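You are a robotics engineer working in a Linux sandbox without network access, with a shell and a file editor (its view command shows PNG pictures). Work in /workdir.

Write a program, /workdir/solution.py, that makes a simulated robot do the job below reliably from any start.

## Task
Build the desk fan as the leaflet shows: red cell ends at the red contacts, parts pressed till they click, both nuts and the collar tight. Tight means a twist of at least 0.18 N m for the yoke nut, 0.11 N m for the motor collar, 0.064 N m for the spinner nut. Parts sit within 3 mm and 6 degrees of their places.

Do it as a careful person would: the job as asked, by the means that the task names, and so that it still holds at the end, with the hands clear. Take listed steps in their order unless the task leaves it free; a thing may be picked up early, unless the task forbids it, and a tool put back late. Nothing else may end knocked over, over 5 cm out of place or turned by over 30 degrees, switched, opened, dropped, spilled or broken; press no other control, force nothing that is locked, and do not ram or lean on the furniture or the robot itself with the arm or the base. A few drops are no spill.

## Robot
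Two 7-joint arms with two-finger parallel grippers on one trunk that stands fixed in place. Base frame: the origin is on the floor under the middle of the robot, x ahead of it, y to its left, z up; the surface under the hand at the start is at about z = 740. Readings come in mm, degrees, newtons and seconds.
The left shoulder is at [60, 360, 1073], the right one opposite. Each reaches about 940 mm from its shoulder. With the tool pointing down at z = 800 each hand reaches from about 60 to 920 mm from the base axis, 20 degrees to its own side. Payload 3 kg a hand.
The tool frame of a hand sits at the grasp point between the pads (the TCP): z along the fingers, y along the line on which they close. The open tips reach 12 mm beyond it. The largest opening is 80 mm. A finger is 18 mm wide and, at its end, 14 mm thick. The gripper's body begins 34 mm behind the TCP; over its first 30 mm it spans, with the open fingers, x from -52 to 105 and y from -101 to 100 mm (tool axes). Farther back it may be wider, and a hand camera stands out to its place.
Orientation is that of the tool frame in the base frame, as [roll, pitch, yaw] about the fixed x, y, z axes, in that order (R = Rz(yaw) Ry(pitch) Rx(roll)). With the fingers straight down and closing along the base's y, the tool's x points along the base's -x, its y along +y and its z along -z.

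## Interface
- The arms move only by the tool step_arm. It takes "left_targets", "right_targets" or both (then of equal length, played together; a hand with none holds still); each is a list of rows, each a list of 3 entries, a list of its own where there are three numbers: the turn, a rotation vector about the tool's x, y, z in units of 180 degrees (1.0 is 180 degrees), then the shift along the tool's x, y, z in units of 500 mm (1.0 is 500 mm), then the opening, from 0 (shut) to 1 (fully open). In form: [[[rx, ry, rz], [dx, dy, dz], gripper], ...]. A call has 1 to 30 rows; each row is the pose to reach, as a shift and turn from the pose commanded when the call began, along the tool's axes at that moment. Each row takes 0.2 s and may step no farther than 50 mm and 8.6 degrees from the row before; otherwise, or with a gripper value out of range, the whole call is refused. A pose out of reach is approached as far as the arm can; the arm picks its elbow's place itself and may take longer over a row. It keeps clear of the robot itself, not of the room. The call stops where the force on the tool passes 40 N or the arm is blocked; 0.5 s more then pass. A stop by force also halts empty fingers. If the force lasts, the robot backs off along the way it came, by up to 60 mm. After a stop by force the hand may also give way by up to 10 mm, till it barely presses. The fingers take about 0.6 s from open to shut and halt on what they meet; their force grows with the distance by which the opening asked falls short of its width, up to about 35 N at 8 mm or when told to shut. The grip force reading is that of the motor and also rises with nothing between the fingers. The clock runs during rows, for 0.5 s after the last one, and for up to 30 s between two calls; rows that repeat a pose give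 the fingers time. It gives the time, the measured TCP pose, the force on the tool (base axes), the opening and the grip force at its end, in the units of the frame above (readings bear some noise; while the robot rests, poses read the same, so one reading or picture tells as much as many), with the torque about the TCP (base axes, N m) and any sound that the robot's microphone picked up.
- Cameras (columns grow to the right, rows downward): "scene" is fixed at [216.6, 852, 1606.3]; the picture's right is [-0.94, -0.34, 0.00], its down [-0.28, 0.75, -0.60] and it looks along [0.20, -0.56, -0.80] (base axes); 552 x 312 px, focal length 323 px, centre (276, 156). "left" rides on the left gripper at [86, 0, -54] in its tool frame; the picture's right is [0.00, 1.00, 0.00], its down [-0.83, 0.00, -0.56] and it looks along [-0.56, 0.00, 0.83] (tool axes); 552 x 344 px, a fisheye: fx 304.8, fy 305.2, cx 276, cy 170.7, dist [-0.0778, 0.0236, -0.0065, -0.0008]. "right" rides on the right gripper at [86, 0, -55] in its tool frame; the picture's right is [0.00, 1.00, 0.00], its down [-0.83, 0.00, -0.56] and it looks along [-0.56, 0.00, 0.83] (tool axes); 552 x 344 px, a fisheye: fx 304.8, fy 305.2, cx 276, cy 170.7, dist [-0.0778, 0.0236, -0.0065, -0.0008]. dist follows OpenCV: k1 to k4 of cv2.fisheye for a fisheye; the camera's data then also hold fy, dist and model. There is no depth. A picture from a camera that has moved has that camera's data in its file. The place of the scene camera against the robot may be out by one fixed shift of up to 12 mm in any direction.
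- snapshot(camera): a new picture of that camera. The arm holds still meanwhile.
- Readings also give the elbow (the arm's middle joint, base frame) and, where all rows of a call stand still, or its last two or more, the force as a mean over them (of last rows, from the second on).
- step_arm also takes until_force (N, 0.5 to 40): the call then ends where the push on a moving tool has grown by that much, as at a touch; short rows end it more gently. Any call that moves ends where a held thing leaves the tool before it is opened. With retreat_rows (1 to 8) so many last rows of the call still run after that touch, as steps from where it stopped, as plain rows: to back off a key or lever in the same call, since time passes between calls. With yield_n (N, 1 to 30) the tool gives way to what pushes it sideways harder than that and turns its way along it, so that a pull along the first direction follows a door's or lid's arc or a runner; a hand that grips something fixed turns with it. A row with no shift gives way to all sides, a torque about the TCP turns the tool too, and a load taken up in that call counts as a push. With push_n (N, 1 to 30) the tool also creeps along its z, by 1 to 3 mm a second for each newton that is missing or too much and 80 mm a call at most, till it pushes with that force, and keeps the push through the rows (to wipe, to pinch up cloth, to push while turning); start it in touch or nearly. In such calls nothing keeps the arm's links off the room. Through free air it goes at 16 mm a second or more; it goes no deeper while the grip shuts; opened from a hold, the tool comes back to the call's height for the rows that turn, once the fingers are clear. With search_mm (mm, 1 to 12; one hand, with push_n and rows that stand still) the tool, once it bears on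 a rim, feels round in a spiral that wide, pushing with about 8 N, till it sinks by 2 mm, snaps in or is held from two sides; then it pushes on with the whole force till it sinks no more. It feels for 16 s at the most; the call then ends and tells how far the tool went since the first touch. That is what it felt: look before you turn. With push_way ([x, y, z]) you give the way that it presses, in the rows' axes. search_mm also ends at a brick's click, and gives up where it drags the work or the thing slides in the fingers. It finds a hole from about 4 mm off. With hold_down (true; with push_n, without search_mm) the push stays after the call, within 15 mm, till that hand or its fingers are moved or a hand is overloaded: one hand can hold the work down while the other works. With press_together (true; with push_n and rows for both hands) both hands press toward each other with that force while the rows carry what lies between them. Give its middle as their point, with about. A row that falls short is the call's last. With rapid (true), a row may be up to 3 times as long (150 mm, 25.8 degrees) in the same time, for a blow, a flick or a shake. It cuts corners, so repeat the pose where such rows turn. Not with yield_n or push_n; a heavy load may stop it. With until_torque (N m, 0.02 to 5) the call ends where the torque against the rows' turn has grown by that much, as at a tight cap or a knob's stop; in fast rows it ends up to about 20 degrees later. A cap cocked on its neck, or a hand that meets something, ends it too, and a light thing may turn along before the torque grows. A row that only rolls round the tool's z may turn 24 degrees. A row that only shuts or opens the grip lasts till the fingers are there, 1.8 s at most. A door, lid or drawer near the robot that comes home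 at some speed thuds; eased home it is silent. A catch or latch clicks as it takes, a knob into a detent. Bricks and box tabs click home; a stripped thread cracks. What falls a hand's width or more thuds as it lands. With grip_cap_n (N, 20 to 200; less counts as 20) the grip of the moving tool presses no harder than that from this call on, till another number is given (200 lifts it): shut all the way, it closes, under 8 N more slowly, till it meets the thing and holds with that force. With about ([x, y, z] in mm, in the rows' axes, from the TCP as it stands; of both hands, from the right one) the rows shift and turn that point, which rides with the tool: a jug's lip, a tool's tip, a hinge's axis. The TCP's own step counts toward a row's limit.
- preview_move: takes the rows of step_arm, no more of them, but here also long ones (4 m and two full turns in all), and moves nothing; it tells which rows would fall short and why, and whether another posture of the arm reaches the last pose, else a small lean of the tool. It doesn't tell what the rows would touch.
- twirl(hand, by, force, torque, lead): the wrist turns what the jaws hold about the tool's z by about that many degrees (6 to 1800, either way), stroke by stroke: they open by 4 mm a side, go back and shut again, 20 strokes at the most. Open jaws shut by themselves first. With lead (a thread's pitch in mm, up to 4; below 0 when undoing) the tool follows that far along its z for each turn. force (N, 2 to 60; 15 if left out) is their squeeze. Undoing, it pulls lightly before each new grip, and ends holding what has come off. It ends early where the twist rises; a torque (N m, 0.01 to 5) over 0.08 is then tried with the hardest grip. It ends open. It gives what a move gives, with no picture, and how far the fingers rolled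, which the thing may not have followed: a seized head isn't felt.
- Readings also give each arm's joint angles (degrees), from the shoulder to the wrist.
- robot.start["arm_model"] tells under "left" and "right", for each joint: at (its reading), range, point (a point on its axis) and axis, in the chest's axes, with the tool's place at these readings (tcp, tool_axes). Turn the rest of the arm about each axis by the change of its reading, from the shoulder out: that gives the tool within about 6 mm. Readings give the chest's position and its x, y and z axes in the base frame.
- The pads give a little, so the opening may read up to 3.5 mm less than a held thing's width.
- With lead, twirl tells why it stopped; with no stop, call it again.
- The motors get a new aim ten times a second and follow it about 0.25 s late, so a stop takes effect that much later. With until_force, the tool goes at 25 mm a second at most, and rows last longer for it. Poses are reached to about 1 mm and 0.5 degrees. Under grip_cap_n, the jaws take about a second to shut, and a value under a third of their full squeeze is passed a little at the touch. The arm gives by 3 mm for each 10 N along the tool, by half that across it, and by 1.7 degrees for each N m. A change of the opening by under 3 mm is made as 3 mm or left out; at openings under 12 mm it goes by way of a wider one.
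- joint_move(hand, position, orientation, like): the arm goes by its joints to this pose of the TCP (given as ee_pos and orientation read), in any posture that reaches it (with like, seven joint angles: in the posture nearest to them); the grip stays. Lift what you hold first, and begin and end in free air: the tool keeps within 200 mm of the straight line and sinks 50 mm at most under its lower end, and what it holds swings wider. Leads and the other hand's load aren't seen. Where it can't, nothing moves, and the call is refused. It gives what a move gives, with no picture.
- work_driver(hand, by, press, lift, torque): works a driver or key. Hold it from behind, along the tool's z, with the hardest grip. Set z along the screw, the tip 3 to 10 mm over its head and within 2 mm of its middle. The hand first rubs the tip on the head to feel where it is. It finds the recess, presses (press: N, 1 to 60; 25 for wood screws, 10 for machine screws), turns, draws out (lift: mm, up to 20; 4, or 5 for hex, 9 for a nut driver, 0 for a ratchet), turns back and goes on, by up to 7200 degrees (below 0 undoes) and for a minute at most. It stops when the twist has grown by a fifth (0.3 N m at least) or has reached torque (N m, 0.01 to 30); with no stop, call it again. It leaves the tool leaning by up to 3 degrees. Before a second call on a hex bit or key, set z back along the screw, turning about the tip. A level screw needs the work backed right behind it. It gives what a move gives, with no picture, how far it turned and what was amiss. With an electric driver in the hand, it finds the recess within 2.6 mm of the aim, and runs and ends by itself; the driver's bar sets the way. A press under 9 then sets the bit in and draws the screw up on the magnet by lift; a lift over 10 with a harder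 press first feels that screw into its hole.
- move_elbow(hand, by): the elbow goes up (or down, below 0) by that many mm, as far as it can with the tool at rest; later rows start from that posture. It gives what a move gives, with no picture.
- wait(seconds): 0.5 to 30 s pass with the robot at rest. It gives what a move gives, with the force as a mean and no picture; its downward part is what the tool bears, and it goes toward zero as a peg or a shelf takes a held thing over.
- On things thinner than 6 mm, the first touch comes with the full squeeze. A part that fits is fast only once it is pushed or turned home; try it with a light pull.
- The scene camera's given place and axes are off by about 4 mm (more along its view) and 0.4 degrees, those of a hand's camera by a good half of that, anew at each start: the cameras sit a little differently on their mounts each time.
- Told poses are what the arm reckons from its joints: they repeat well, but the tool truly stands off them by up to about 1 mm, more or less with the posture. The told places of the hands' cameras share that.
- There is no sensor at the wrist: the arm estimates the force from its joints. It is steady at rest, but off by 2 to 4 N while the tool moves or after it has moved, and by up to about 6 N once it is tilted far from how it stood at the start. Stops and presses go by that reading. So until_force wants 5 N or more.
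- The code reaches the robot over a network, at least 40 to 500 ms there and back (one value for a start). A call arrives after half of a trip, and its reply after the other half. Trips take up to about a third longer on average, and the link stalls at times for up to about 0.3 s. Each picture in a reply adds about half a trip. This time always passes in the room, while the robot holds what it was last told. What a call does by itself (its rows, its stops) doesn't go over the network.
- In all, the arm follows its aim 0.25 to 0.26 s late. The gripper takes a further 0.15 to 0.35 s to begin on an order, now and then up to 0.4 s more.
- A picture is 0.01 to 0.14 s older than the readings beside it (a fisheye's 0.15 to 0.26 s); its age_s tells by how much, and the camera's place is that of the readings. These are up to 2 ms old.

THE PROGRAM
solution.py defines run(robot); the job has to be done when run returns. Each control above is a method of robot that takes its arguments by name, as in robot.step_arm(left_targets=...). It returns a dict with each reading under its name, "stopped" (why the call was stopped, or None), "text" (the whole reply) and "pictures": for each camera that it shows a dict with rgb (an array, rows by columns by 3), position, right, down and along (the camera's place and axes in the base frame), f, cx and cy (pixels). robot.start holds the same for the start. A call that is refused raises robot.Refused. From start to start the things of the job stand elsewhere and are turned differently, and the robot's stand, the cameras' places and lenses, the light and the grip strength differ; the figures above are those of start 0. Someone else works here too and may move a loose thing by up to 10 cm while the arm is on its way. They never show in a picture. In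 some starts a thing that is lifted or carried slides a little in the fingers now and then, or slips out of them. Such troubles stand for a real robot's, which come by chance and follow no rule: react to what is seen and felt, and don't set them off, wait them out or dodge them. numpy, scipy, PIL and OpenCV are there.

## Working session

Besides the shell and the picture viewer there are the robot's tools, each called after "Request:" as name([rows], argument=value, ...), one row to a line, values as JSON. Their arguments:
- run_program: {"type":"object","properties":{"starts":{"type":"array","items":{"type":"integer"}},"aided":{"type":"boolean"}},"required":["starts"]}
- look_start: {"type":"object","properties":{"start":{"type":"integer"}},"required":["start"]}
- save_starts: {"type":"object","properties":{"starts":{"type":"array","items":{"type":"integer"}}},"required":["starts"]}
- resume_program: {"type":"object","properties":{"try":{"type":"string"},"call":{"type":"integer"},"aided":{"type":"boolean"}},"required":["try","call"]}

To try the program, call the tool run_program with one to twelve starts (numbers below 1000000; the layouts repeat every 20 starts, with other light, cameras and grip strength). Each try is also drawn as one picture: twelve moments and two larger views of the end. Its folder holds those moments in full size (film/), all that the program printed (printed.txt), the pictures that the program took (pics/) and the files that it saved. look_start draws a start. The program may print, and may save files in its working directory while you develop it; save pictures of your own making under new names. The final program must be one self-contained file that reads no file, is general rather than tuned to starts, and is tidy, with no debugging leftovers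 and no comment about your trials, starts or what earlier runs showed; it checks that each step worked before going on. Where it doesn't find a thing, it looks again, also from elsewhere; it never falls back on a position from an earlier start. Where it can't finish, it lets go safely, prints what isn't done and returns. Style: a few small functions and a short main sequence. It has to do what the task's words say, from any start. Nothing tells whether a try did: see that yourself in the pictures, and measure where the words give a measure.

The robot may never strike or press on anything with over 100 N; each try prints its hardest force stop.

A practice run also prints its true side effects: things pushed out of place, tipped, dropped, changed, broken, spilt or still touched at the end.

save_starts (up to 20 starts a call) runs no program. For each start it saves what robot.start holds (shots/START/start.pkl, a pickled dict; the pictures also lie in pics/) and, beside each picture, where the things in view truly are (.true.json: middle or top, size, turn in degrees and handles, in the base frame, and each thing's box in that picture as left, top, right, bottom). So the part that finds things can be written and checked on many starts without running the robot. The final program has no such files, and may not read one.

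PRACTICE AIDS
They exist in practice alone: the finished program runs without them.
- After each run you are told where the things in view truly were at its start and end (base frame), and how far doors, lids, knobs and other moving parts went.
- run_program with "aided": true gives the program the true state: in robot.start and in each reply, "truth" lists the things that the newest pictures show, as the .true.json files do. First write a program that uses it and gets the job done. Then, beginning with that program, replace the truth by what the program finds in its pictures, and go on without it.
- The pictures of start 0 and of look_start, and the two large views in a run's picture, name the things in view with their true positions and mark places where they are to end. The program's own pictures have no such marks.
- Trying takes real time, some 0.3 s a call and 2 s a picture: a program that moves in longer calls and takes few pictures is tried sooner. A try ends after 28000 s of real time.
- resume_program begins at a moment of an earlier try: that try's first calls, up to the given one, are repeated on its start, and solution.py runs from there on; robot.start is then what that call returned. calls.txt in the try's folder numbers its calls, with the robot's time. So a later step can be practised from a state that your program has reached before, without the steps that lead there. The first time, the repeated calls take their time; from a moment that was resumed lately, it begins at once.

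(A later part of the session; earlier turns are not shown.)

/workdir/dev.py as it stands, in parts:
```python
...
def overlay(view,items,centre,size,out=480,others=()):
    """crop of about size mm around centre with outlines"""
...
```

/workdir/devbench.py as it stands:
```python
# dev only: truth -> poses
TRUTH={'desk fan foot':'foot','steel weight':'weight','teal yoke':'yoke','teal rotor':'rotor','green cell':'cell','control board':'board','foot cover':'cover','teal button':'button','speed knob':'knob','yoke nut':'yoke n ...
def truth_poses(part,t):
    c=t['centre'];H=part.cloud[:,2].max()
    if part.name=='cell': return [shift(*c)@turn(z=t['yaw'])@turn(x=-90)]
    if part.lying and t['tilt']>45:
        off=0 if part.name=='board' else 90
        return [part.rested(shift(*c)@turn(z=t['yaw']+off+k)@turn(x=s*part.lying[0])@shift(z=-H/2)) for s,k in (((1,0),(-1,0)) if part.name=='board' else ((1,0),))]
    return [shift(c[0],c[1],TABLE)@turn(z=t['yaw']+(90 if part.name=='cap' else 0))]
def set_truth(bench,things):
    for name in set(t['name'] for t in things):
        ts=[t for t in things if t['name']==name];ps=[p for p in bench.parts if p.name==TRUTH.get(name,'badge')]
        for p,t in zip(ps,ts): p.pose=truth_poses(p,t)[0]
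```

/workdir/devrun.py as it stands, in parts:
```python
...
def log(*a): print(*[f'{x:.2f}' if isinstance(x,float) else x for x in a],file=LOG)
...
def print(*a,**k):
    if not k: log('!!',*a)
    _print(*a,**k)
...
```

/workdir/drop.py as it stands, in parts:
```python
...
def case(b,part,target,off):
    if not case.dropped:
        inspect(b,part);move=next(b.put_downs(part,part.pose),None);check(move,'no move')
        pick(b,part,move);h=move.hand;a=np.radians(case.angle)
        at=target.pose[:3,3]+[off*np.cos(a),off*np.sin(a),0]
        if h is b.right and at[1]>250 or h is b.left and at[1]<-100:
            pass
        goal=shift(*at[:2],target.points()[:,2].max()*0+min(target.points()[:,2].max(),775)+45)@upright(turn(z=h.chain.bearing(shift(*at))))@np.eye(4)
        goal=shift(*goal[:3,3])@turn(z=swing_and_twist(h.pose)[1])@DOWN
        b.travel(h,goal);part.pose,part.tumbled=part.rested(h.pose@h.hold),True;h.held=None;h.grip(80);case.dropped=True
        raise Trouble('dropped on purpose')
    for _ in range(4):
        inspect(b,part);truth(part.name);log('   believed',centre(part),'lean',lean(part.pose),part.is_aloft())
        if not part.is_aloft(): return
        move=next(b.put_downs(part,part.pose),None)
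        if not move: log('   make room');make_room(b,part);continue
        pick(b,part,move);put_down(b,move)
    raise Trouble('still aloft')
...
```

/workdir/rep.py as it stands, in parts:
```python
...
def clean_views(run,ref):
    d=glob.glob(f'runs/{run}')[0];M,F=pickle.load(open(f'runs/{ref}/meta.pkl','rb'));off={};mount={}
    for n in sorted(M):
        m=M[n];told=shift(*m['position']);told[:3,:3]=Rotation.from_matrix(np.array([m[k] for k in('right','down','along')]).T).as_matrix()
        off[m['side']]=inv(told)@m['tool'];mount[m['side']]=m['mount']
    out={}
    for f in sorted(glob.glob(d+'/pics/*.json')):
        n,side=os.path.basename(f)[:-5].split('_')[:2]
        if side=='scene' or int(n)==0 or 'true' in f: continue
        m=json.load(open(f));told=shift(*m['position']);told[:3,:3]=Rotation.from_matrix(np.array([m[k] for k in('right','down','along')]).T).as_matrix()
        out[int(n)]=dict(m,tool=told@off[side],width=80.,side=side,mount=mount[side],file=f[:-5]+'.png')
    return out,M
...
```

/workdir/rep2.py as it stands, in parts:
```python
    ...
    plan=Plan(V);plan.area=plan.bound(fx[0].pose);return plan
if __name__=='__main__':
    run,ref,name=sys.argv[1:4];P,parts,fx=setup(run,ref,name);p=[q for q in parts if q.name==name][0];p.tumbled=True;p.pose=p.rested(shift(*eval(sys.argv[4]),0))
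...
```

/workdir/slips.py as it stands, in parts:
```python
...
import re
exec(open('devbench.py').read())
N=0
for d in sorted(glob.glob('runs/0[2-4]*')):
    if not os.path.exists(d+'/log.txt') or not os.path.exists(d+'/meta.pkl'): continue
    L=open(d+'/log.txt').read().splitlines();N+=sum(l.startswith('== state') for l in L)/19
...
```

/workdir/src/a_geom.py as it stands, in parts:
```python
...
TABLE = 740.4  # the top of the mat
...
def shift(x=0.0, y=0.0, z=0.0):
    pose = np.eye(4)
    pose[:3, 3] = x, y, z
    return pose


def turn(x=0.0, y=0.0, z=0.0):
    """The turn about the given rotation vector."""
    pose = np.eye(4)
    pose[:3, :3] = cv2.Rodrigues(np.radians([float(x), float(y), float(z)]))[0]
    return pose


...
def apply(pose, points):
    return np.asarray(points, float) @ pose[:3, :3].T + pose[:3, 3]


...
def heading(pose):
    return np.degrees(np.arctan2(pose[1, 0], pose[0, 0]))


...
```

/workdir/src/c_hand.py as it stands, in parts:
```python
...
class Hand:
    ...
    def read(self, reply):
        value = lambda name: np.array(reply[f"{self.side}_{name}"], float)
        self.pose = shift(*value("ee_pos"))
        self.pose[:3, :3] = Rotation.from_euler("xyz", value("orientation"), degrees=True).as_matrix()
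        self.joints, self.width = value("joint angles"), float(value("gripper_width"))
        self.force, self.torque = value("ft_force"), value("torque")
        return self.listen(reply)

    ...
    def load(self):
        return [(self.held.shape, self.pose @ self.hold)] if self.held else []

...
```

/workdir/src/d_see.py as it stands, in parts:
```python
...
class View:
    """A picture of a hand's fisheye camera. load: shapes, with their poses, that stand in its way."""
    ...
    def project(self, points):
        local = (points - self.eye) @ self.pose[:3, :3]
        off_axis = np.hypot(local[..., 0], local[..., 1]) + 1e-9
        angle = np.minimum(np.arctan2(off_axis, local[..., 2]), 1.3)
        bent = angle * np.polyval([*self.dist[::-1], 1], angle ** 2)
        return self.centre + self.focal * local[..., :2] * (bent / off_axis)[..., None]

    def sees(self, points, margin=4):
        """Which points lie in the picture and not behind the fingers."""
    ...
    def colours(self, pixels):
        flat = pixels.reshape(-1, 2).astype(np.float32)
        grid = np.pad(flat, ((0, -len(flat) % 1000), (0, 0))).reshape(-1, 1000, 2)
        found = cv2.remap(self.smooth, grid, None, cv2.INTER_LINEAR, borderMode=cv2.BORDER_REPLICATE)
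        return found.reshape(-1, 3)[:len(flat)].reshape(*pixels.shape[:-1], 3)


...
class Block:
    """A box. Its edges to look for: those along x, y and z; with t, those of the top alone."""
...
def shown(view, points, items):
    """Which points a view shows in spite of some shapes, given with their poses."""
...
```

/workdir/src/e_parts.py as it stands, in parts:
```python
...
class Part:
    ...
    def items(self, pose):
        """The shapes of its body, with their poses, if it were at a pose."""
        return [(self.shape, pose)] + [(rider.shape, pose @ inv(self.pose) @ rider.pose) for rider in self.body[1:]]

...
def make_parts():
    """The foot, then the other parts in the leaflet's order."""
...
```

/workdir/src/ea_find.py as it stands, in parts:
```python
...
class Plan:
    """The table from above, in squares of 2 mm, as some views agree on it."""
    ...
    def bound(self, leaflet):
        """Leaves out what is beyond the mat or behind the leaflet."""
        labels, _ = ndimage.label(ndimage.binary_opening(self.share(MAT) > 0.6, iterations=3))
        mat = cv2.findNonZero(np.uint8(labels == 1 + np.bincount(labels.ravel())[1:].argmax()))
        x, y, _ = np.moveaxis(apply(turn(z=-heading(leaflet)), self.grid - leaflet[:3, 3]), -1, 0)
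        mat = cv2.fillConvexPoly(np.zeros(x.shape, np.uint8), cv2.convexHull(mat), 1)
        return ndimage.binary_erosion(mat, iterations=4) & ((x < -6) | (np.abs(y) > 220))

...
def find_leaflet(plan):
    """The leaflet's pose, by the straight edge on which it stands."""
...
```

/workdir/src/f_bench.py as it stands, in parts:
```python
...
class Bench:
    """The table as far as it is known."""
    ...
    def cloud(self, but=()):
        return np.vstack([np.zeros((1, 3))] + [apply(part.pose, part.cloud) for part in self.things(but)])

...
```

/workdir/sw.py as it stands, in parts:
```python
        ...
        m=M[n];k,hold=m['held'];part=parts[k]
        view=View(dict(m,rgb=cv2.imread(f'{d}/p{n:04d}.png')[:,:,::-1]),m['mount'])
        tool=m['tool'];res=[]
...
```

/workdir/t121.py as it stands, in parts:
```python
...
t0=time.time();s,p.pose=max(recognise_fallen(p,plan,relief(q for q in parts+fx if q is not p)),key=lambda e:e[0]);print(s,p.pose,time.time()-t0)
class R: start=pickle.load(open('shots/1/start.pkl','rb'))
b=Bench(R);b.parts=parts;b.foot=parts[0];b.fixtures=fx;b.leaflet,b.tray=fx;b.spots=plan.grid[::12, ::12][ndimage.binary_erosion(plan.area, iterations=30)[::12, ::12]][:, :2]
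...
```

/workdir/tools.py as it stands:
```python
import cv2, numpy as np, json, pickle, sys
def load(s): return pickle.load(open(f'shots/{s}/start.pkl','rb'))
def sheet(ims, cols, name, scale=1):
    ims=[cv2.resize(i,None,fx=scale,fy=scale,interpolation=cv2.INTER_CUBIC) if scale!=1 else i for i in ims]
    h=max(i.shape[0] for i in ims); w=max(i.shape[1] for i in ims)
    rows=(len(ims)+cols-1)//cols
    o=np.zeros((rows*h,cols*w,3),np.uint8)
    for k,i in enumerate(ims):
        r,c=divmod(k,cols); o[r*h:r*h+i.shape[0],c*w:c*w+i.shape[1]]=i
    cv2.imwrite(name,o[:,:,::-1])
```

Request:
run_program(starts=[120,121,122,123], aided=true)

```text
start 120: the program ran to its end; ended at 1290 s after 547 calls; force stops 0; side effects: none; picture: runs/046_start120/film.png
truly, at the start (base frame, mm): desk fan foot middle [671.0, 236.0, 769.0], turned -29.0 degrees; steel weight middle [466.0, 548.0, 750.0], turned -88.0 degrees; teal yoke middle [490.0, 665.0, 789.0], turned -174.0 degrees; teal rotor middle [456.0, 71.0, 752.0], turned -137.0 degrees; green cell middle [488.0, 293.0, 754.0], turned -99.0 degrees; green cell middle [481.0, 249.0, 754.0], turned -99.0 degrees; control board middle [369.0, 415.0, 746.0], turned -86.0 degrees; foot cover middle [473.0, 422.0, 755.0], turned -87.0 degrees; teal button middle [545.0, 264.0, 745.0], turned -16.0 degrees; speed knob middle [482.0, -157.0, 746.0], turned -42.0 degrees; yoke nut middle [465.0, -60.0, 749.0], turned -65.0 degrees; fan drum middle [644.0, 464.0, 774.0], turned -86.0 degrees; pivot cap middle [425.0, -170.0, 747.0], turned -72.0 degrees; pivot cap middle [853.0, -89.0, 747.0], turned 9.0 degrees; fan motor middle [540.0, -201.0, 756.0], turned 69.0 degrees; motor collar middle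 [686.0, -213.0, 750.0], turned 22.0 degrees
truly, at the end (base frame, mm): desk fan foot middle [671.0, 236.0, 769.0], turned -29.0 degrees; steel weight middle [582.0, 348.0, 750.0], turned -84.0 degrees; teal yoke middle [490.0, 665.0, 789.0], turned -174.0 degrees; teal rotor middle [456.0, 71.0, 752.0], turned -135.0 degrees; green cell middle [713.0, -29.0, 759.0], turned 91.0 degrees; green cell middle [481.0, 249.0, 754.0], turned -99.0 degrees; control board middle [551.0, 582.0, 746.0], turned -59.0 degrees; foot cover middle [470.0, 422.0, 755.0], turned -88.0 degrees; speed knob middle [443.0, 566.0, 746.0], turned -42.0 degrees; yoke nut middle [405.0, 105.0, 753.0], turned -119.0 degrees; fan drum middle [644.0, 464.0, 774.0], turned -86.0 degrees; pivot cap middle [437.0, -74.0, 747.0], turned -65.0 degrees; pivot cap middle [853.0, -89.0, 747.0], turned 9.0 degrees; fan motor middle [540.0, -201.0, 756.0], turned 69.0 degrees; motor collar middle [686.0, -213.0, 750.0], turned 22.0 degrees; spinner nut middle [478.0, -242.0, 746.0], turned -22.0 degrees
Setback: dropped on purpose
ok board cover 1
Setback: dropped on purpose
Setback: the weight is not where it should be
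ok weight cover 2
Setback: dropped on purpose
ok cell guard 1
Setback: dropped on purpose
ok knob cover 1
Setback: dropped on purpose
Setback: the fingers missed the yoke nut
ok yoke nut rotor 2
Setback: dropped on purpose
ok cap guard 1

start 121: the program ran to its end; ended at 1924 s after 707 calls; force stops 0; side effects: none; picture: runs/046_start121/film.png
truly, at the start (base frame, mm): desk fan foot middle [532.0, 109.0, 769.0], turned -79.0 degrees; steel weight middle [312.0, 521.0, 750.0], turned 59.0 degrees; teal yoke middle [580.0, 492.0, 789.0], turned 168.0 degrees; teal rotor middle [359.0, -51.0, 752.0], turned -14.0 degrees; green cell middle [402.0, 211.0, 754.0], turned -88.0 degrees; green cell middle [403.0, 167.0, 754.0], turned -88.0 degrees; control board middle [305.0, 197.0, 746.0], turned -141.0 degrees; foot cover middle [364.0, 338.0, 755.0], turned -82.0 degrees; teal button middle [649.0, 184.0, 745.0], turned 97.0 degrees; speed knob middle [356.0, 89.0, 746.0], turned 100.0 degrees; yoke nut middle [423.0, -165.0, 749.0], turned 86.0 degrees; fan drum middle [560.0, 326.0, 774.0], turned -89.0 degrees; pivot cap middle [644.0, -203.0, 747.0], turned 174.0 degrees; pivot cap middle [594.0, -246.0, 747.0], turned 25.0 degrees; fan motor middle [725.0, -122.0, 756.0], turned -158.0 degrees; motor collar middle [543.0, -336.0, 750.0], turned -3.0 degrees
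truly, at the end (base frame, mm): desk fan foot middle [531.0, 110.0, 769.0], turned -80.0 degrees; steel weight middle [514.0, -28.0, 759.0], turned -35.0 degrees; teal yoke middle [580.0, 492.0, 789.0], turned 168.0 degrees; teal rotor middle [358.0, -51.0, 752.0], turned -15.0 degrees; green cell middle [402.0, 211.0, 754.0], turned -88.0 degrees; green cell middle [403.0, 167.0, 754.0], turned -88.0 degrees; control board middle [305.0, 197.0, 746.0], turned -141.0 degrees; foot cover middle [363.0, 336.0, 755.0], turned -82.0 degrees; speed knob middle [356.0, 89.0, 746.0], turned 100.0 degrees; yoke nut middle [422.0, -166.0, 749.0], turned 87.0 degrees; fan drum middle [560.0, 326.0, 774.0], turned -89.0 degrees; pivot cap middle [644.0, -203.0, 747.0], turned 174.0 degrees; pivot cap middle [594.0, -246.0, 747.0], turned 25.0 degrees; fan motor middle [408.0, -106.0, 756.0], turned 117.0 degrees; motor collar middle [635.0, 14.0, 750.0], turned 5.0 degrees; spinner nut middle [418.0, 543.0, 746.0], turned -99.0 degrees
Setback: dropped on purpose
ok motor guard 1
Setback: dropped on purpose
ok badge rotor 1
Setback: dropped on purpose
ok collar guard 1
Setback: dropped on purpose
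Setback: the button is not where it should be
Setback: the button is not where it should be
Setback: the button is not where it should be
ok button guard 4
Setback: dropped on purpose
ok spinner nut cover 1
Setback: dropped on purpose
Setback: the fingers met something on their way to the weight
Setback: the fingers met something on their way to the weight
Setback: the fingers met something on their way to the weight
ok weight foot 4

start 122: the program ran to its end; ended at 1700 s after 689 calls; force stops 0; side effects: none; picture: runs/046_start122/film.png
truly, at the start (base frame, mm): desk fan foot middle [665.0, 184.0, 769.0], turned -93.0 degrees; steel weight middle [479.0, 553.0, 750.0], turned -89.0 degrees; teal yoke middle [697.0, 544.0, 789.0], turned 170.0 degrees; teal rotor middle [515.0, -3.0, 752.0], turned -93.0 degrees; green cell middle [455.0, 251.0, 754.0], turned -72.0 degrees; green cell middle [469.0, 209.0, 754.0], turned -72.0 degrees; control board middle [495.0, 130.0, 746.0], turned -21.0 degrees; foot cover middle [506.0, 387.0, 755.0], turned -95.0 degrees; teal button middle [792.0, 151.0, 745.0], turned -25.0 degrees; speed knob middle [473.0, -98.0, 746.0], turned 104.0 degrees; yoke nut middle [554.0, -121.0, 749.0], turned -19.0 degrees; fan drum middle [691.0, 386.0, 774.0], turned -90.0 degrees; pivot cap middle [618.0, -267.0, 747.0], turned -110.0 degrees; pivot cap middle [756.0, -151.0, 747.0], turned -165.0 degrees; fan motor middle [464.0, -230.0, 756.0], turned -30.0 degrees; motor collar middle [661.0, -170.0, 750.0], turned 53.0 degrees
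truly, at the end (base frame, mm): desk fan foot middle [666.0, 185.0, 769.0], turned -93.0 degrees; steel weight middle [479.0, 553.0, 750.0], turned -89.0 degrees; green cell middle [586.0, 279.0, 749.0], turned -101.0 degrees; green cell middle [666.0, 162.0, 755.0], turned -127.0 degrees; foot cover middle [506.0, 387.0, 755.0], turned -95.0 degrees; teal button middle [792.0, 151.0, 745.0], turned -25.0 degrees; fan drum middle [692.0, 386.0, 774.0], turned -90.0 degrees; pivot cap middle [618.0, -267.0, 747.0], turned -110.0 degrees; pivot cap middle [507.0, 435.0, 765.0], turned -176.0 degrees; fan motor middle [503.0, 151.0, 756.0], turned 76.0 degrees; motor collar middle [661.0, -170.0, 750.0], turned 53.0 degrees; hub cap middle [559.0, -188.0, 746.0], turned 180.0 degrees
Setback: dropped on purpose
Setback: the board is not where it should be
Setback: the fingers missed the board
Setback: the fingers missed the board
Setback: the fingers missed the board
Setback: the fingers met something on their way to the board
Setback: the fingers missed the board
FAILED board guard
Setback: dropped on purpose
ok cell cover 1
Setback: dropped on purpose
ok yoke nut cover 1
Setback: dropped on purpose
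Setback: the cap is not where it should be
ok cap cover 2
Setback: dropped on purpose
ok motor rotor 1
Setback: dropped on purpose
ok cell foot 1

start 123: the program ran to its end; ended at 1814 s after 737 calls; force stops 0; side effects: none; picture: runs/046_start123/film.png
truly, at the start (base frame, mm): desk fan foot middle [504.0, 165.0, 769.0], turned 8.0 degrees; steel weight middle [302.0, 548.0, 750.0], turned -128.0 degrees; teal yoke middle [458.0, 582.0, 789.0], turned 154.0 degrees; teal rotor middle [348.0, -25.0, 752.0], turned -89.0 degrees; green cell middle [316.0, 241.0, 754.0], turned -69.0 degrees; green cell middle [331.0, 200.0, 754.0], turned -69.0 degrees; control board middle [266.0, -133.0, 746.0], turned -60.0 degrees; foot cover middle [301.0, 405.0, 755.0], turned 1.0 degrees; teal button middle [330.0, 134.0, 745.0], turned 76.0 degrees; speed knob middle [290.0, -224.0, 746.0], turned -161.0 degrees; yoke nut middle [377.0, -171.0, 749.0], turned -21.0 degrees; fan drum middle [499.0, 368.0, 774.0], turned -71.0 degrees; pivot cap middle [441.0, -301.0, 747.0], turned 33.0 degrees; pivot cap middle [505.0, -119.0, 747.0], turned -121.0 degrees; fan motor middle [655.0, -118.0, 756.0], turned -43.0 degrees; motor collar middle [450.0, -135.0, 750.0], turned -90.0 degrees
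truly, at the end (base frame, mm): desk fan foot middle [504.0, 165.0, 769.0], turned 8.0 degrees; steel weight middle [585.0, 532.0, 759.0], turned 138.0 degrees; teal yoke middle [458.0, 582.0, 789.0], turned 154.0 degrees; teal rotor middle [348.0, -25.0, 752.0], turned -91.0 degrees; green cell middle [315.0, 244.0, 754.0], turned -69.0 degrees; green cell middle [331.0, 200.0, 754.0], turned -69.0 degrees; control board middle [483.0, 148.0, 752.0], turned -23.0 degrees; foot cover middle [301.0, 405.0, 755.0], turned 1.0 degrees; teal button middle [330.0, 134.0, 745.0], turned 76.0 degrees; speed knob middle [395.0, -50.0, 749.0], turned -172.0 degrees; yoke nut middle [377.0, -171.0, 749.0], turned -21.0 degrees; fan drum middle [499.0, 368.0, 774.0], turned -71.0 degrees; pivot cap middle [441.0, -301.0, 747.0], turned 33.0 degrees; pivot cap middle [505.0, -119.0, 747.0], turned -121.0 degrees; fan motor middle [655.0, -118.0, 756.0], turned -43.0 degrees; motor collar middle [362.0, 28.0, 758.0], turned -78.0 degrees
Setback: dropped on purpose
Setback: there is no room to look
Setback: the board is not where it should be
Setback: there is no room to look
ok board tray 4
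Setback: dropped on purpose
Setback: the weight is not where it should be
ok weight tray 2
Setback: dropped on purpose
ok knob rotor 1
Setback: dropped on purpose
ok collar rotor 1
Setback: dropped on purpose
ok spinner nut guard 1
Setback: dropped on purpose
Setback: the board is not where it should be
Setback: there is no room to look
Setback: the board is not where it should be
Setback: there is no room to look
Setback: the fingers missed the board
Setback: there is no room to look
FAILED board foot
```

```bash
cd /workdir; for s in 120 121 122 123; do echo "#### $s"; sed -n '/== case/,$p' runs/046_start$s/log.txt | awk '/== case/{print;d=0;next} /dropped on/{d=1;next} d' | grep -E "== case|truth|believed|!!|make room| pick |width|fit inspect" | awk '/fit inspect/{if(p!=$3)print "   ins",$3,$4,$5,$6,$7;p=$3;next}{print}' | sed 's/Setback: //; s/   truth //; s/believed/ bel/; s/ stage.*//' | cut -c1-130 | tr -s ' ' | tr '\n' ';' | sed 's/== case/\n==/g'; echo; done
```

```text
#### 120

== board cover 77; ins 124 board share 0.54 moved;[('board', [416.0, 402.0, 763.0], -86.0, 101)]; bel [416.2 403. 762.6] lean 97.87 True; pick board left tilt 0 -1; fit pick 130 board share 0.68 moved [-0.3 -0.4 0.2] [-0. -2.1 0.5] z-16.1 err [ 0. 0.5 -0.6] y0.6 tilt101; fit pick 130 board share 0.67 moved [0. 0.2 0.3] [ 0.1 -0.4 0.1] z-16.3 err [ 0.1 0.7 -0.5] y0.6 tilt101; fit pick 135 board share 0.38 moved [-0.2 -0.7 -0.2] [ 2.1 1.2 -0.1] z-16.0 err [ 0.3 0.4 -1.7] y-0.3 tilt92; width 1.30; ins 144 board share 0.53 moved;[('board', [551.0, 582.0, 746.0], -59.0, 101)]; bel [551.4 582.7 745.9] lean 101.00 False;!! ok board cover 1;
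== weight cover 148; ins 193 weight share 0.26 moved;!! the weight is not where it should be; ins 228 weight share 0.26 moved;[('weight', [476.0, 381.0, 768.0], -89.0, 0)]; bel [473.5 381.9 773.6] lean 90.07 True; pick weight left tilt 0 0; fit pick 234 weight share 0.22 moved [-1.3 -2.7 0.7] [-1.7 2. -1.6] z-15.5 err [-4. -1.6 6.7]; fit pick 234 weight share 0.21 moved [-0.1 -0.3 0.2] [-0.1 0.2 0.1] z-15.7 err [-4.1 -1.9 6.9]; fit pick 239 weight share 0.23 moved [ 0.1 -0.3 0.1] [-0. -0.9 -0.1] z-15.5 err [-4. -3.2 6.7]; width 35.10; ins 248 weight share 0.62 moved;[('weight', [582.0, 348.0, 750.0], -84.0, 0)]; bel [582.5 348.8 749.4] lean 0.00 False;!! ok weight cover 2;
== cell guard 252; ins 300 cell share 0.60 moved;[('cell', [714.0, -26.0, 759.0], 102.0, 102), ('cell', [481.0, 249.0, 754.0], -99.0, 8)]; bel [481.6 250. 753.9] lean 90.00 False;!! ok cell guard 1;
== knob cover 304; ins 351 knob share 0.64 moved;[('knob', [483.0, 465.0, 764.0], -42.0, 0)]; bel [484. 466. 763.8] lean 0.64 True; pick knob left tilt 0 0; fit pick 357 knob share 0.84 moved [-0.6 -0.2 0.2] [-0.1 -0. 0. ] z-17.5 err [0.4 0.8 0. ]; fit pick 357 knob share 0.80 moved [ 0.1 -0. -0.4] [0.1 0.4 0. ] z-17.1 err [ 0.6 0.7 -0.3]; fit pick 362 knob share 0.75 moved [-0. 0.1 -0. ] [ 0. 0.2 -0. ] z-17.1 err [ 0.7 0.8 -0.3]; width 20.10; ins 371 knob share 0.62 moved;[('knob', [443.0, 566.0, 746.0], -42.0, 0)]; bel [442.5 566.8 746.4] lean 0.00 False;!! ok knob cover 1;
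== yoke nut rotor 375; ins 421 yoke nut share 0.32;[('yoke nut', [405.0, 105.0, 753.0], -119.0, 13)]; bel [487.4 280.9 767.1] lean 53.25 True; pick yoke nut left tilt 45 45; fit pick 427 yoke nut share 0.27 moved [-3. -0.1 3.3] [-6.2 0.6 0.3] z-10.2 err [ 79.5 176.4 18.1] tilt13; fit pick 427 yoke nut share 0.24 moved [-0.4 -0.1 1.1] [-0.9 -0.1 -0.1] z-11.5 err [ 79.1 176.4 19.3] tilt13;!! the fingers missed the yoke nut; ins 462 yoke nut share 0.41;[('yoke nut', [405.0, 105.0, 753.0], -119.0, 13)]; bel [406.8 105.8 749. ] lean 0.00 False;!! ok yoke nut rotor 2;
== cap guard 466; ins 514 cap share 0.38 moved;[('cap', [621.0, -29.0, 759.0], -135.0, 92), ('cap', [853.0, -89.0, 747.0], 9.0, 90)]; bel [621.3 -33.3 763.2] lean 31.19 True; pick cap left tilt -14 15; fit pick 520 cap share 0.30 moved [0.8 2.6 0.3] [ 1. -1.2 -2.4] z-6.8 err [ 1. -1.7 4.5] y-30.0 tilt92; fit pick 520 cap share 0.26 moved [0. 0.7 0.2] [ 0. -0.3 0.1] z-6.9 err [ 1. -1. 4.7] y-29.9 tilt92; fit pick 525 cap share 0.26 moved [ 0. -0.1 0. ] [-0.4 -0.1 0.1] z-6.8 err [-0.1 -1. 4.6] y-32.0 tilt93; width 31.00; ins 535 cap share 0.63 moved;[('cap', [437.0, -74.0, 747.0], -65.0, 90)]; bel [437.6 -72.8 747.6] lean 90.00 False;!! ok cap guard 1;
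#### 121

== motor guard 76; ins 130 motor share 0.29 moved;[('motor', [449.0, -144.0, 763.0], -80.0, 95)]; bel [ 448.3 -145.1 756.3] lean 90.00 False;!! ok motor guard 1;
== badge rotor 134; ins 180 badge share 0.38 moved;[]; bel [ 342.4 -102.9 753.3] lean 90.00 False;!! ok badge rotor 1;
== collar guard 184; ins 234 collar share 0.70 moved;[('collar', [608.0, -89.0, 759.0], 5.0, 21)]; bel [608.1 -89.2 758.3] lean 20.14 True; pick collar left tilt -14 0; fit pick 240 collar share 0.72 moved [-0.3 0.6 1.2] [ 0.4 2.1 -0.3] z-0.2 err [0.2 0.4 0.4] tilt21; fit pick 240 collar share 0.71 moved [-0.4 -0.9 -1.3] [-0.7 -0.6 0.3] z+0.9 err [-0.3 -0.4 -0.9] tilt21; fit pick 245 collar share 0.67 moved [0.1 0.2 0.1] [-0.2 -0. -0.1] z+0.9 err [-0.1 -0.4 -1. ] tilt21; width 51.00; ins 254 collar share 0.60 moved;[('collar', [635.0, 14.0, 750.0], 5.0, 0)]; bel [634.2 13.9 750.3] lean 0.00 False;!! ok collar guard 1;
== button guard 258; ins 304 button share 0.31 moved;[('button', [554.0, -61.0, 757.0], 96.0, 5)]; bel [552.4 -60.8 754.1] lean 89.94 True; make room; ins 310 guard share 0.89 moved; pick guard left tilt 0 0; fit pick 314 guard share 0.87 moved [-0.1 0.3 -0. ] [ 0. 0. -0.] ; fit pick 314 guard share 0.72 moved [-0. -0.1 -0.3] [-0. 0. 0.] z+0.3 ; fit pick 319 guard share 0.61 moved [ 0.1 0.5 -0.1] [-0. -0. -0.] z+0.2 ; width 40.80; ins 328 button share 0.00 moved;!! the button is not where it should be; ins 366 button share 0.23 moved;!! the button is not where it should be; ins 401 button share 0.00 moved;!! the button is not where it should be; ins 436 button share 0.21 moved;[('button', [553.0, 702.0, 757.0], 96.0, 5)]; bel [662.6 482.5 746.9] lean 90.00 False;!! ok button guard 4;
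== spinner nut cover 440; ins 490 spinner nut share 0.66;[('spinner nut', [331.0, 359.0, 764.0], -97.0, 0)]; bel [330.4 359.3 763.5] lean 4.58 True; pick spinner nut left tilt 13 15; fit pick 494 spinner nut share 0.70 moved [ 0.2 -0.7 -0.1] [0.7 0.2 0.1] z-16.7 ; fit pick 494 spinner nut share 0.63 moved [-0.1 0.1 0.3] [ 0.3 0.4 -0. ] z-17.0 ; fit pick 499 spinner nut share 0.67 moved [-0.2 -0.3 -0.1] [-0.4 1.7 0.1] z-17.3 ; width 22.60; ins 508 spinner nut share 0.66;[('spinner nut', [331.0, 359.0, 764.0], -97.0, 0)]; bel [418.4 542.3 745.9] lean 0.00 False;!! ok spinner nut cover 1;
== weight foot 512; ins 557 weight share 0.36 moved;[('weight', [508.0, 100.0, 765.0], -31.0, 90)]; bel [503.7 70. 752. ] lean 23.90 True; pick weight left tilt 0 0; fit pick 564 weight share 0.25 moved [-1.3 0.4 -0.2] [ 1.9 -2.6 -0.1] z+5.2 err [ -6. -29.9 -13.4] tilt90;!! the fingers met something on their way to the weight; ins 599 weight share 0.34 moved;[('weight', [508.0, 101.0, 764.0], -30.0, 90)]; bel [503.3 68.3 749.2] lean 34.81 True; pick weight left tilt 0 0; fit pick 605 weight share 0.34 moved [-0.1 1.4 -1.5] [ 1.1 -0.4 0.3] z+10.9 err [ -4.9 -31.5 -16.4] tilt90;!! the fingers met something on their way to the weight; ins 638 weight share 0.34 moved;[('weight', [508.0, 101.0, 764.0], -31.0, 90)]; bel [503.1 67.3 747.6] lean 22.16 True; pick weight left tilt 9 30; fit pick 644 weight share 0.40 moved [-1. 0.4 0.7] [-0.9 0.9 0.2] z+7.1 err [ -5.7 -33.2 -15.6] tilt90;!! the fingers met something on their way to the weight; ins 677 weight share 0.36 moved;[('weight', [508.0, 102.0, 764.0], -34.0, 90)]; bel [500.1 92.6 767.6] lean 98.93 True; pick weight left tilt 39 30; fit pick 683 weight share 0.37 moved [-0.8 -1.2 0.4] [ 1.8 -0.8 -1.9] z-7.3 err [ -9. -10.4 3.6] tilt90; fit pick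 683 weight share 0.39 moved [ 0.4 -0.2 -0.2] [-0. -0.1 0.4] z-7.1 err [ -8.5 -10.7 2.4] tilt90; fit pick 688 weight share 0.42 moved [0.1 0.5 0. ] [-0.2 -0.5 -0.8] z-7.2 err [ -8. -12. 3.4] tilt90; width 35.00; ins 699 weight share 0.43 moved;[('weight', [514.0, -28.0, 759.0], -35.0, 90)]; bel [513.6 -28. 758.9] lean 90.00 False;!! ok weight foot 4;
#### 122

== board guard 77; ins 125 board share 0.28 moved;!! the board is not where it should be; ins 161 board share 0.26 moved;[('board', [652.0, -18.0, 756.0], -65.0, 107)]; bel [699.3 -46.2 766.6] lean 16.90 True; pick board left tilt -10 -15; fit pick 167 board share 0.29 moved [ 0.2 -0.5 0.3] [-0.5 1.5 -0.6] z-5.6 err [ 47.8 -28.6 11. ] y-43.9 tilt107; fit pick 167 board share 0.26 moved [ 0.3 0.1 -0.2] [ 0.5 0.2 -0.1] z-5.2 err [ 48.1 -28.6 10.7] y-44.2 tilt107;!! the fingers missed the board; ins 205 board share 0.27 moved;[('board', [652.0, -18.0, 756.0], -65.0, 107)]; bel [867.3 -61. 761.3] lean 24.07 True; pick board right tilt 45 21; fit pick 209 board share 0.19 moved [1. 0.9 0.1] [ 1.3 -0.2 -3.6] z-0.5 err [215.9 -42.1 5.3] y-37.4 tilt107; fit pick 209 board share 0.23 moved [ 0.5 -0.1 0. ] [ 0.2 0.1 -0.4] z-0.5 err [216.4 -42.3 5.3] y-37.9 tilt107;!! the fingers missed the board; ins 245 board share 0.28 moved;[('board', [652.0, -18.0, 756.0], -65.0, 107)]; bel [663.1 -4.9 767.7] lean 36.51 True; pick board left tilt 15 -21; fit pick 251 board share 0.27 moved [-0.4 0.1 -0.3] [ 1.3 0.1 -2.2] z-8.6 err [10.4 12.7 11.2] y-11.6 tilt107; fit pick 251 board share 0.27 moved [-0.5 -0.3 -0.1] [-0.3 0.5 0.3] z-8.2 err [10.1 12.5 11.1] y-11.3 tilt107;!! the fingers missed the board; ins 287 board share 0.29 moved;[('board', [647.0, -11.0, 757.0], -102.0, 107)]; bel [704.6 16.1 775.1] lean 32.62 True; pick board left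 tilt 0 0; fit pick 293 board share 0.26 moved [-2.2 -0.4 1.2] [-0.6 -2.6 -0.2] z-10.0 err [54.9 26.8 19.4] y38.4 tilt107;!! the fingers met something on their way to the board; ins 327 board share 0.26 moved;[('board', [644.0, -13.0, 757.0], -102.0, 107)]; bel [733.7 8.5 755.8] lean 139.56 True; pick board left tilt 0 0; fit pick 333 board share 0.27 moved [0.7 0.3 1.8] [-1.4 1.7 -0.1] z-4.8 err [90.1 21.5 0.2] y-40.6 tilt107; fit pick 333 board share 0.30 moved [-0.1 0.2 0. ] [-0.7 -0. -0.4] z-4.9 err [90. 21.5 0.2] y-41.0 tilt107;!! the fingers missed the board;!! FAILED board guard;
== cell cover 340; ins 389 cell share 0.66 moved;[('cell', [513.0, 325.0, 767.0], -72.0, 12), ('cell', [469.0, 209.0, 754.0], -72.0, 8)]; bel [468.5 208.9 753.9] lean 90.00 False;!! ok cell cover 1;
== yoke nut cover 393; ins 439 yoke nut share 0.56;[('yoke nut', [568.0, 379.0, 767.0], -19.0, 0)]; bel [567.5 379. 766.8] lean 0.55 True; pick yoke nut left tilt 0 0; fit pick 445 yoke nut share 0.57 moved [-0.4 0.1 0.6] [ 1.6 -5. -0. ] z-16.7 err [-1.6 -0.1 0.4]; fit pick 445 yoke nut share 0.54 moved [ 0.3 0.3 -0.1] [ 0.8 -1.1 0. ] z-16.2 err [-1.5 0. 0.3]; fit pick 450 yoke nut share 0.39 moved [-0. -0.2 0.1] [-1.4 0.3 -0.1] z-15.9 err [-1.4 0.6 0.2]; width 39.30; ins 459 yoke nut share 0.65;[('yoke nut', [541.0, 663.0, 749.0], -17.0, 0)]; bel [540.5 663.1 749. ] lean 0.00 False;!! ok yoke nut cover 1;
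== cap cover 463; ins 517 cap share 0.17 moved;!! the cap is not where it should be; ins 553 cap share 0.68 moved;[('cap', [618.0, -267.0, 747.0], -110.0, 90), ('cap', [507.0, 435.0, 765.0], -171.0, 90)]; bel [ 619. -267.2 747.6] lean 90.00 False;!! ok cap cover 2;
== motor rotor 557; ins 608 motor share 0.44 moved;[('motor', [503.0, 151.0, 756.0], 76.0, 90)]; bel [502.5 151.2 756.3] lean 90.00 False;!! ok motor rotor 1;
== cell foot 612; ins 661 cell share 0.86 moved;[('cell', [513.0, 325.0, 767.0], -72.0, 12), ('cell', [666.0, 162.0, 755.0], -127.0, 70)]; bel [513.3 324.4 765.5] lean 89.37 True; pick cell left tilt 0 2; fit pick 667 cell share 0.87 moved [ 0.4 -0.7 -0.4] [-0.2 0.6 -0.7] z-15.5 err [ 0.7 -1.3 -1.9] y-0.8 tilt12; fit pick 667 cell share 0.69 moved [ 0. 0.2 -0. ] [-0.5 1.5 -0.9] z-14.6 err [ 0.7 -1.1 -1.9] y-1.7 tilt12; fit pick 672 cell share 0.64 moved [ 0.1 -0.1 0.2] [ 0. -0. -0.1] z-14.4 err [ 0.6 -1. -2.1] y-1.6 tilt12; width 64.00; ins 681 cell share 0.47 moved;[('cell', [586.0, 279.0, 749.0], -101.0, 11), ('cell', [666.0, 162.0, 755.0], -127.0, 70)]; bel [586. 279.2 749.6] lean 90.00 False;!! ok cell foot 1;
#### 123

== board tray 76;!! there is no room to look; ins 156 board share 0.15 moved;!! the board is not where it should be;!! there is no room to look; ins 221 board share 0.63 moved;[('board', [306.0, 216.0, 769.0], -61.0, 101)]; bel [305.9 214.2 767.1] lean 100.71 True; pick board left tilt 15 15; fit pick 229 board share 0.48 moved [-1.3 -1.1 -0.4] [-1.9 4.1 -2.5] z-20.6 err [-1.9 -2.4 -1.3] y-2.7 tilt101; fit pick 229 board share 0.42 moved [0. 0. 0.] [-0.4 0.7 -0.1] z-20.7 err [-1.9 -2.4 -1. ] y-2.8 tilt101; fit pick 234 board share 0.45 moved [-0.1 -0.9 -0.1] [ 1. 0. -0.6] z-20.8 err [-0.6 -2. -4.7] y-0.3 tilt85; width 1.30; ins 243 board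 share 0.58 moved;[('board', [507.0, 678.0, 746.0], -30.0, 101)]; bel [507.6 676.1 745.9] lean 101.00 False;!! ok board tray 4;
== weight tray 247; ins 296 weight share 0.71 moved;[('weight', [331.0, 219.0, 764.0], -136.0, 40)]; bel [330.7 217.8 763. ] lean 139.91 True; pick weight left tilt 15 -35; fit pick 304 weight share 0.72 moved [-0.2 -0.3 -0.2] [ 0.3 -0.2 -0.2] z-3.6 err [-0.5 -1.5 -1.2] tilt40; fit pick 304 weight share 0.74 moved [ 0.1 -0. 0.1] [0.2 0.1 0. ] z-3.7 err [-0.3 -1.5 -1.1] tilt40; fit pick 309 weight share 0.61 moved [0.4 1.6 0.1] [0.6 0.3 0.4] z-3.6 err [-0. -1.7 -1.3] tilt42; width 36.50; ins 318 weight share 0.20 moved;!! the weight is not where it should be; ins 355 weight share 0.52 moved;[('weight', [585.0, 532.0, 759.0], 138.0, 90)]; bel [585.6 530.5 758.9] lean 90.00 False;!! ok weight tray 2;
== knob rotor 359; ins 407 knob share 0.72 moved;[('knob', [395.0, -48.0, 749.0], -173.0, 14)]; bel [394.2 -50.1 746.4] lean 0.00 False;!! ok knob rotor 1;
== collar rotor 411; ins 456 collar share 0.29 moved;[('collar', [362.0, 28.0, 758.0], -78.0, 18)]; bel [363.3 27.6 750.3] lean 0.00 False;!! ok collar rotor 1;
== spinner nut guard 460; ins 505 spinner nut share 0.36;[]; bel [458.6 16.7 751.9] lean 90.00 False;!! ok spinner nut guard 1;
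== board foot 509; ins 556 board share 0.25 moved;!! the board is not where it should be;!! there is no room to look; ins 622 board share 0.24 moved;[('board', [483.0, 148.0, 752.0], -23.0, 101)]; bel [478.9 138.6 786.6] lean 126.51 True; pick board left tilt 0 0; fit pick 628 board share 0.11 moved [-0. 0.7 -1.2] [-0. -1.1 -1.3] z-28.4 err [-4.3 -8.7 33.4] y-0.1 tilt101;!! the board is not where it should be;!! there is no room to look; ins 688 board share 0.24 moved;[('board', [483.0, 148.0, 752.0], -23.0, 101)]; bel [475.4 153.9 792. ] lean 91.41 True; pick board left tilt 0 0; fit pick 694 board share 0.19 moved [-1.4 -0.1 0.3] [ 1.1 -2.7 -0. ] z-27.8 err [-8.9 5.8 40.1] y-25.9 tilt101; fit pick 694 board share 0.14 moved [-0.1 -0. 0.3] [-0.4 0.1 -0.2] z-28.1 err [-9. 5.8 40.3] y-25.9 tilt101;!! the fingers missed the board;!! there is no room to look;!! FAILED board foot;
```

```bash
cd /workdir && export OMP_NUM_THREADS=1 && cat > rat.py <<'E'
from dev import *
from collections import defaultdict
parts=make_parts();R=defaultdict(list)
for d in sorted(glob.glob('runs/04[0135]_*')):
    M,F=pickle.load(open(d+'/meta.pkl','rb'));seen=set()
    for n,L,sh in F:
        k,P=L[0];p=parts[k]
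        if sh<0.5 or (k,n) in seen or len(L)>1 or n not in M or M[n]['held'][0] or sum(a==k for a,_ in seen)>=3 or p.name not in('weight','yoke nut','cap','collar','motor','board','cover','guard','foot','drum'): continue
        seen.add((k,n));v=View(dict(M[n],rgb=cv2.imread(f'{d}/p{n:04d}.png')[:,:,::-1]),M[n]['mount'])
        r,g,b=np.moveaxis(v.smooth+1,-1,0);gr=(g>1.25*r)&(g>b)
        if gr.sum()<2000: continue
        mat=np.median(v.smooth[gr],axis=0)+1
        pts=apply(P,p.shape[0].marks);pts=pts[shown(v,pts,[(p.shape,P)])]
        if len(pts)>10:
            c=v.colours(v.project(pts));R[p.name].append(np.percentile(c[:,1]/mat[1],[25,50,80]))
for k,x in R.items(): x=np.array(x);print(k,len(x),'p25',np.percentile(x[:,0],[5,50,95]),'p50',np.percentile(x[:,1],[5,50,95]),'p80',np.percentile(x[:,2],[5,50,95,100]))
E
python3 rat.py
cat > dcase.py <<'E'
from dev import *
import re,time,dev
exec(open('devbench.py').read())
class R: start=pickle.load(open('shots/1/start.pkl','rb'))
def cases(run):
    d=glob.glob(f'runs/{run}')[0];M,F=pickle.load(open(d+'/meta.pkl','rb'));fitted={n for n,_,_ in F}
    ns=[n for n in sorted(M) if abs(M[n]['tool'][2,3]-1050)<4 and n not in fitted];G=[]
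    for n in ns:
        if G and n-G[-1][-1]<7 and not (M[n]['side']=='right' and M[G[-1][-1]]['side']=='left'): G[-1].append(n)
        else: G.append([n])
    G=[g for g in G if len(g)>8]
    V=lambda n:View(dict(M[n],rgb=cv2.imread(f'{d}/p{n:04d}.png')[:,:,::-1]),M[n]['mount'])
    starts=[(m[1],int(m[2])) for l in open(d+'/log.txt') if (m:=re.match(r'== case (.*) (\d+)',l))]
    for (name,n0),(_,n1) in zip(starts,starts[1:]+[(0,1e9)]):
        gi=[i for i,g in enumerate(G) if n0<g[0]<n1]
        yield name,d,M,F,G,gi,V,n0,n1
def bench_at(m,M,G,V):
    b=Bench(R)
    for p,(nm,P,r) in zip(b.parts,m['parts']): p.pose=P
    c=[P for nm,P,r in M[G[1][0]]['parts'] if nm=='cell'];b.tray.pose=shift(*(c[0]+c[1])[:2,3]/2,TABLE)@turn(z=heading(c[0]))
    return b
def mkplan(b,views):
    b.leaflet.pose=find_leaflet(Plan(views))
    for v in views: v.load=[([Block((0, 1), (-235, 235), (0, 325))],b.leaflet.pose)]
    plan=Plan(views);plan.area=plan.bound(b.leaflet.pose);return plan
def cen(p,P): return apply(P,(p.cloud.min(0)+p.cloud.max(0))/2)
def truths(M,ns,name): return list({tuple(t['centre']):t for n in ns if n in M for t in M[n]['truth'] if TRUTH.get(t['name'])==name}.values())
if __name__=='__main__':
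    ims=[]
    for run in sys.argv[1:]:
        for name,d,M,F,G,gi,V,n0,n1 in cases(run):
            g=G[gi[0]];b=bench_at(M[g[0]],M,G,V);p=[q for q in b.parts if name.startswith(q.name)][0]
            ts=truths(M,g,p.name);c=min((t['centre'] for t in ts),key=lambda c:np.linalg.norm(c-p.pose[:3,3]),default=p.pose[:3,3]);c=np.array(c)
            vs=[V(n) for n in g];v=min((v for v in vs if v.sees(c[None],30)[0]),key=lambda v:np.linalg.norm(v.eye-c))
            im=overlay(v,[],c,130,260);cv2.putText(im,name,(3,14),0,.5,(255,0,0),1);ims.append(im)
    sheet(ims,6,'v/a.png')
E
python3 dcase.py 046_start120 046_start121 046_start122 046_start123
```

```text
guard 72 p25 [0.85 1.06 1.4 ] p50 [1.33 1.74 2.18] p80 [2.05 2.49 2.73 2.82]
foot 72 p25 [0.86 1.16 1.46] p50 [1.23 1.6  1.96] p80 [1.82 2.25 2.61 2.81]
board 72 p25 [0.44 0.68 1.2 ] p50 [0.97 1.4  1.96] p80 [1.4  1.95 2.95 3.36]
weight 72 p25 [0.31 0.41 0.66] p50 [0.46 0.58 1.09] p80 [1.05 1.31 1.81 2.06]
cover 72 p25 [1.62 1.82 2.16] p50 [2.07 2.41 2.7 ] p80 [2.63 2.8  3.09 3.16]
yoke nut 69 p25 [0.33 0.44 0.6 ] p50 [0.41 0.54 0.7 ] p80 [0.58 0.76 0.93 0.95]
drum 71 p25 [1.26 1.47 1.66] p50 [1.49 1.68 1.89] p80 [1.89 2.05 2.26 2.42]
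cap 138 p25 [0.37 0.69 0.91] p50 [0.65 0.9  1.13] p80 [0.93 1.12 1.28 1.53]
motor 69 p25 [0.46 0.58 1.2 ] p50 [0.54 0.71 1.48] p80 [0.87 1.05 2.05 2.47]
collar 66 p25 [0.32 0.42 0.51] p50 [0.43 0.54 0.66] p80 [0.61 0.8  0.92 1.13]
```

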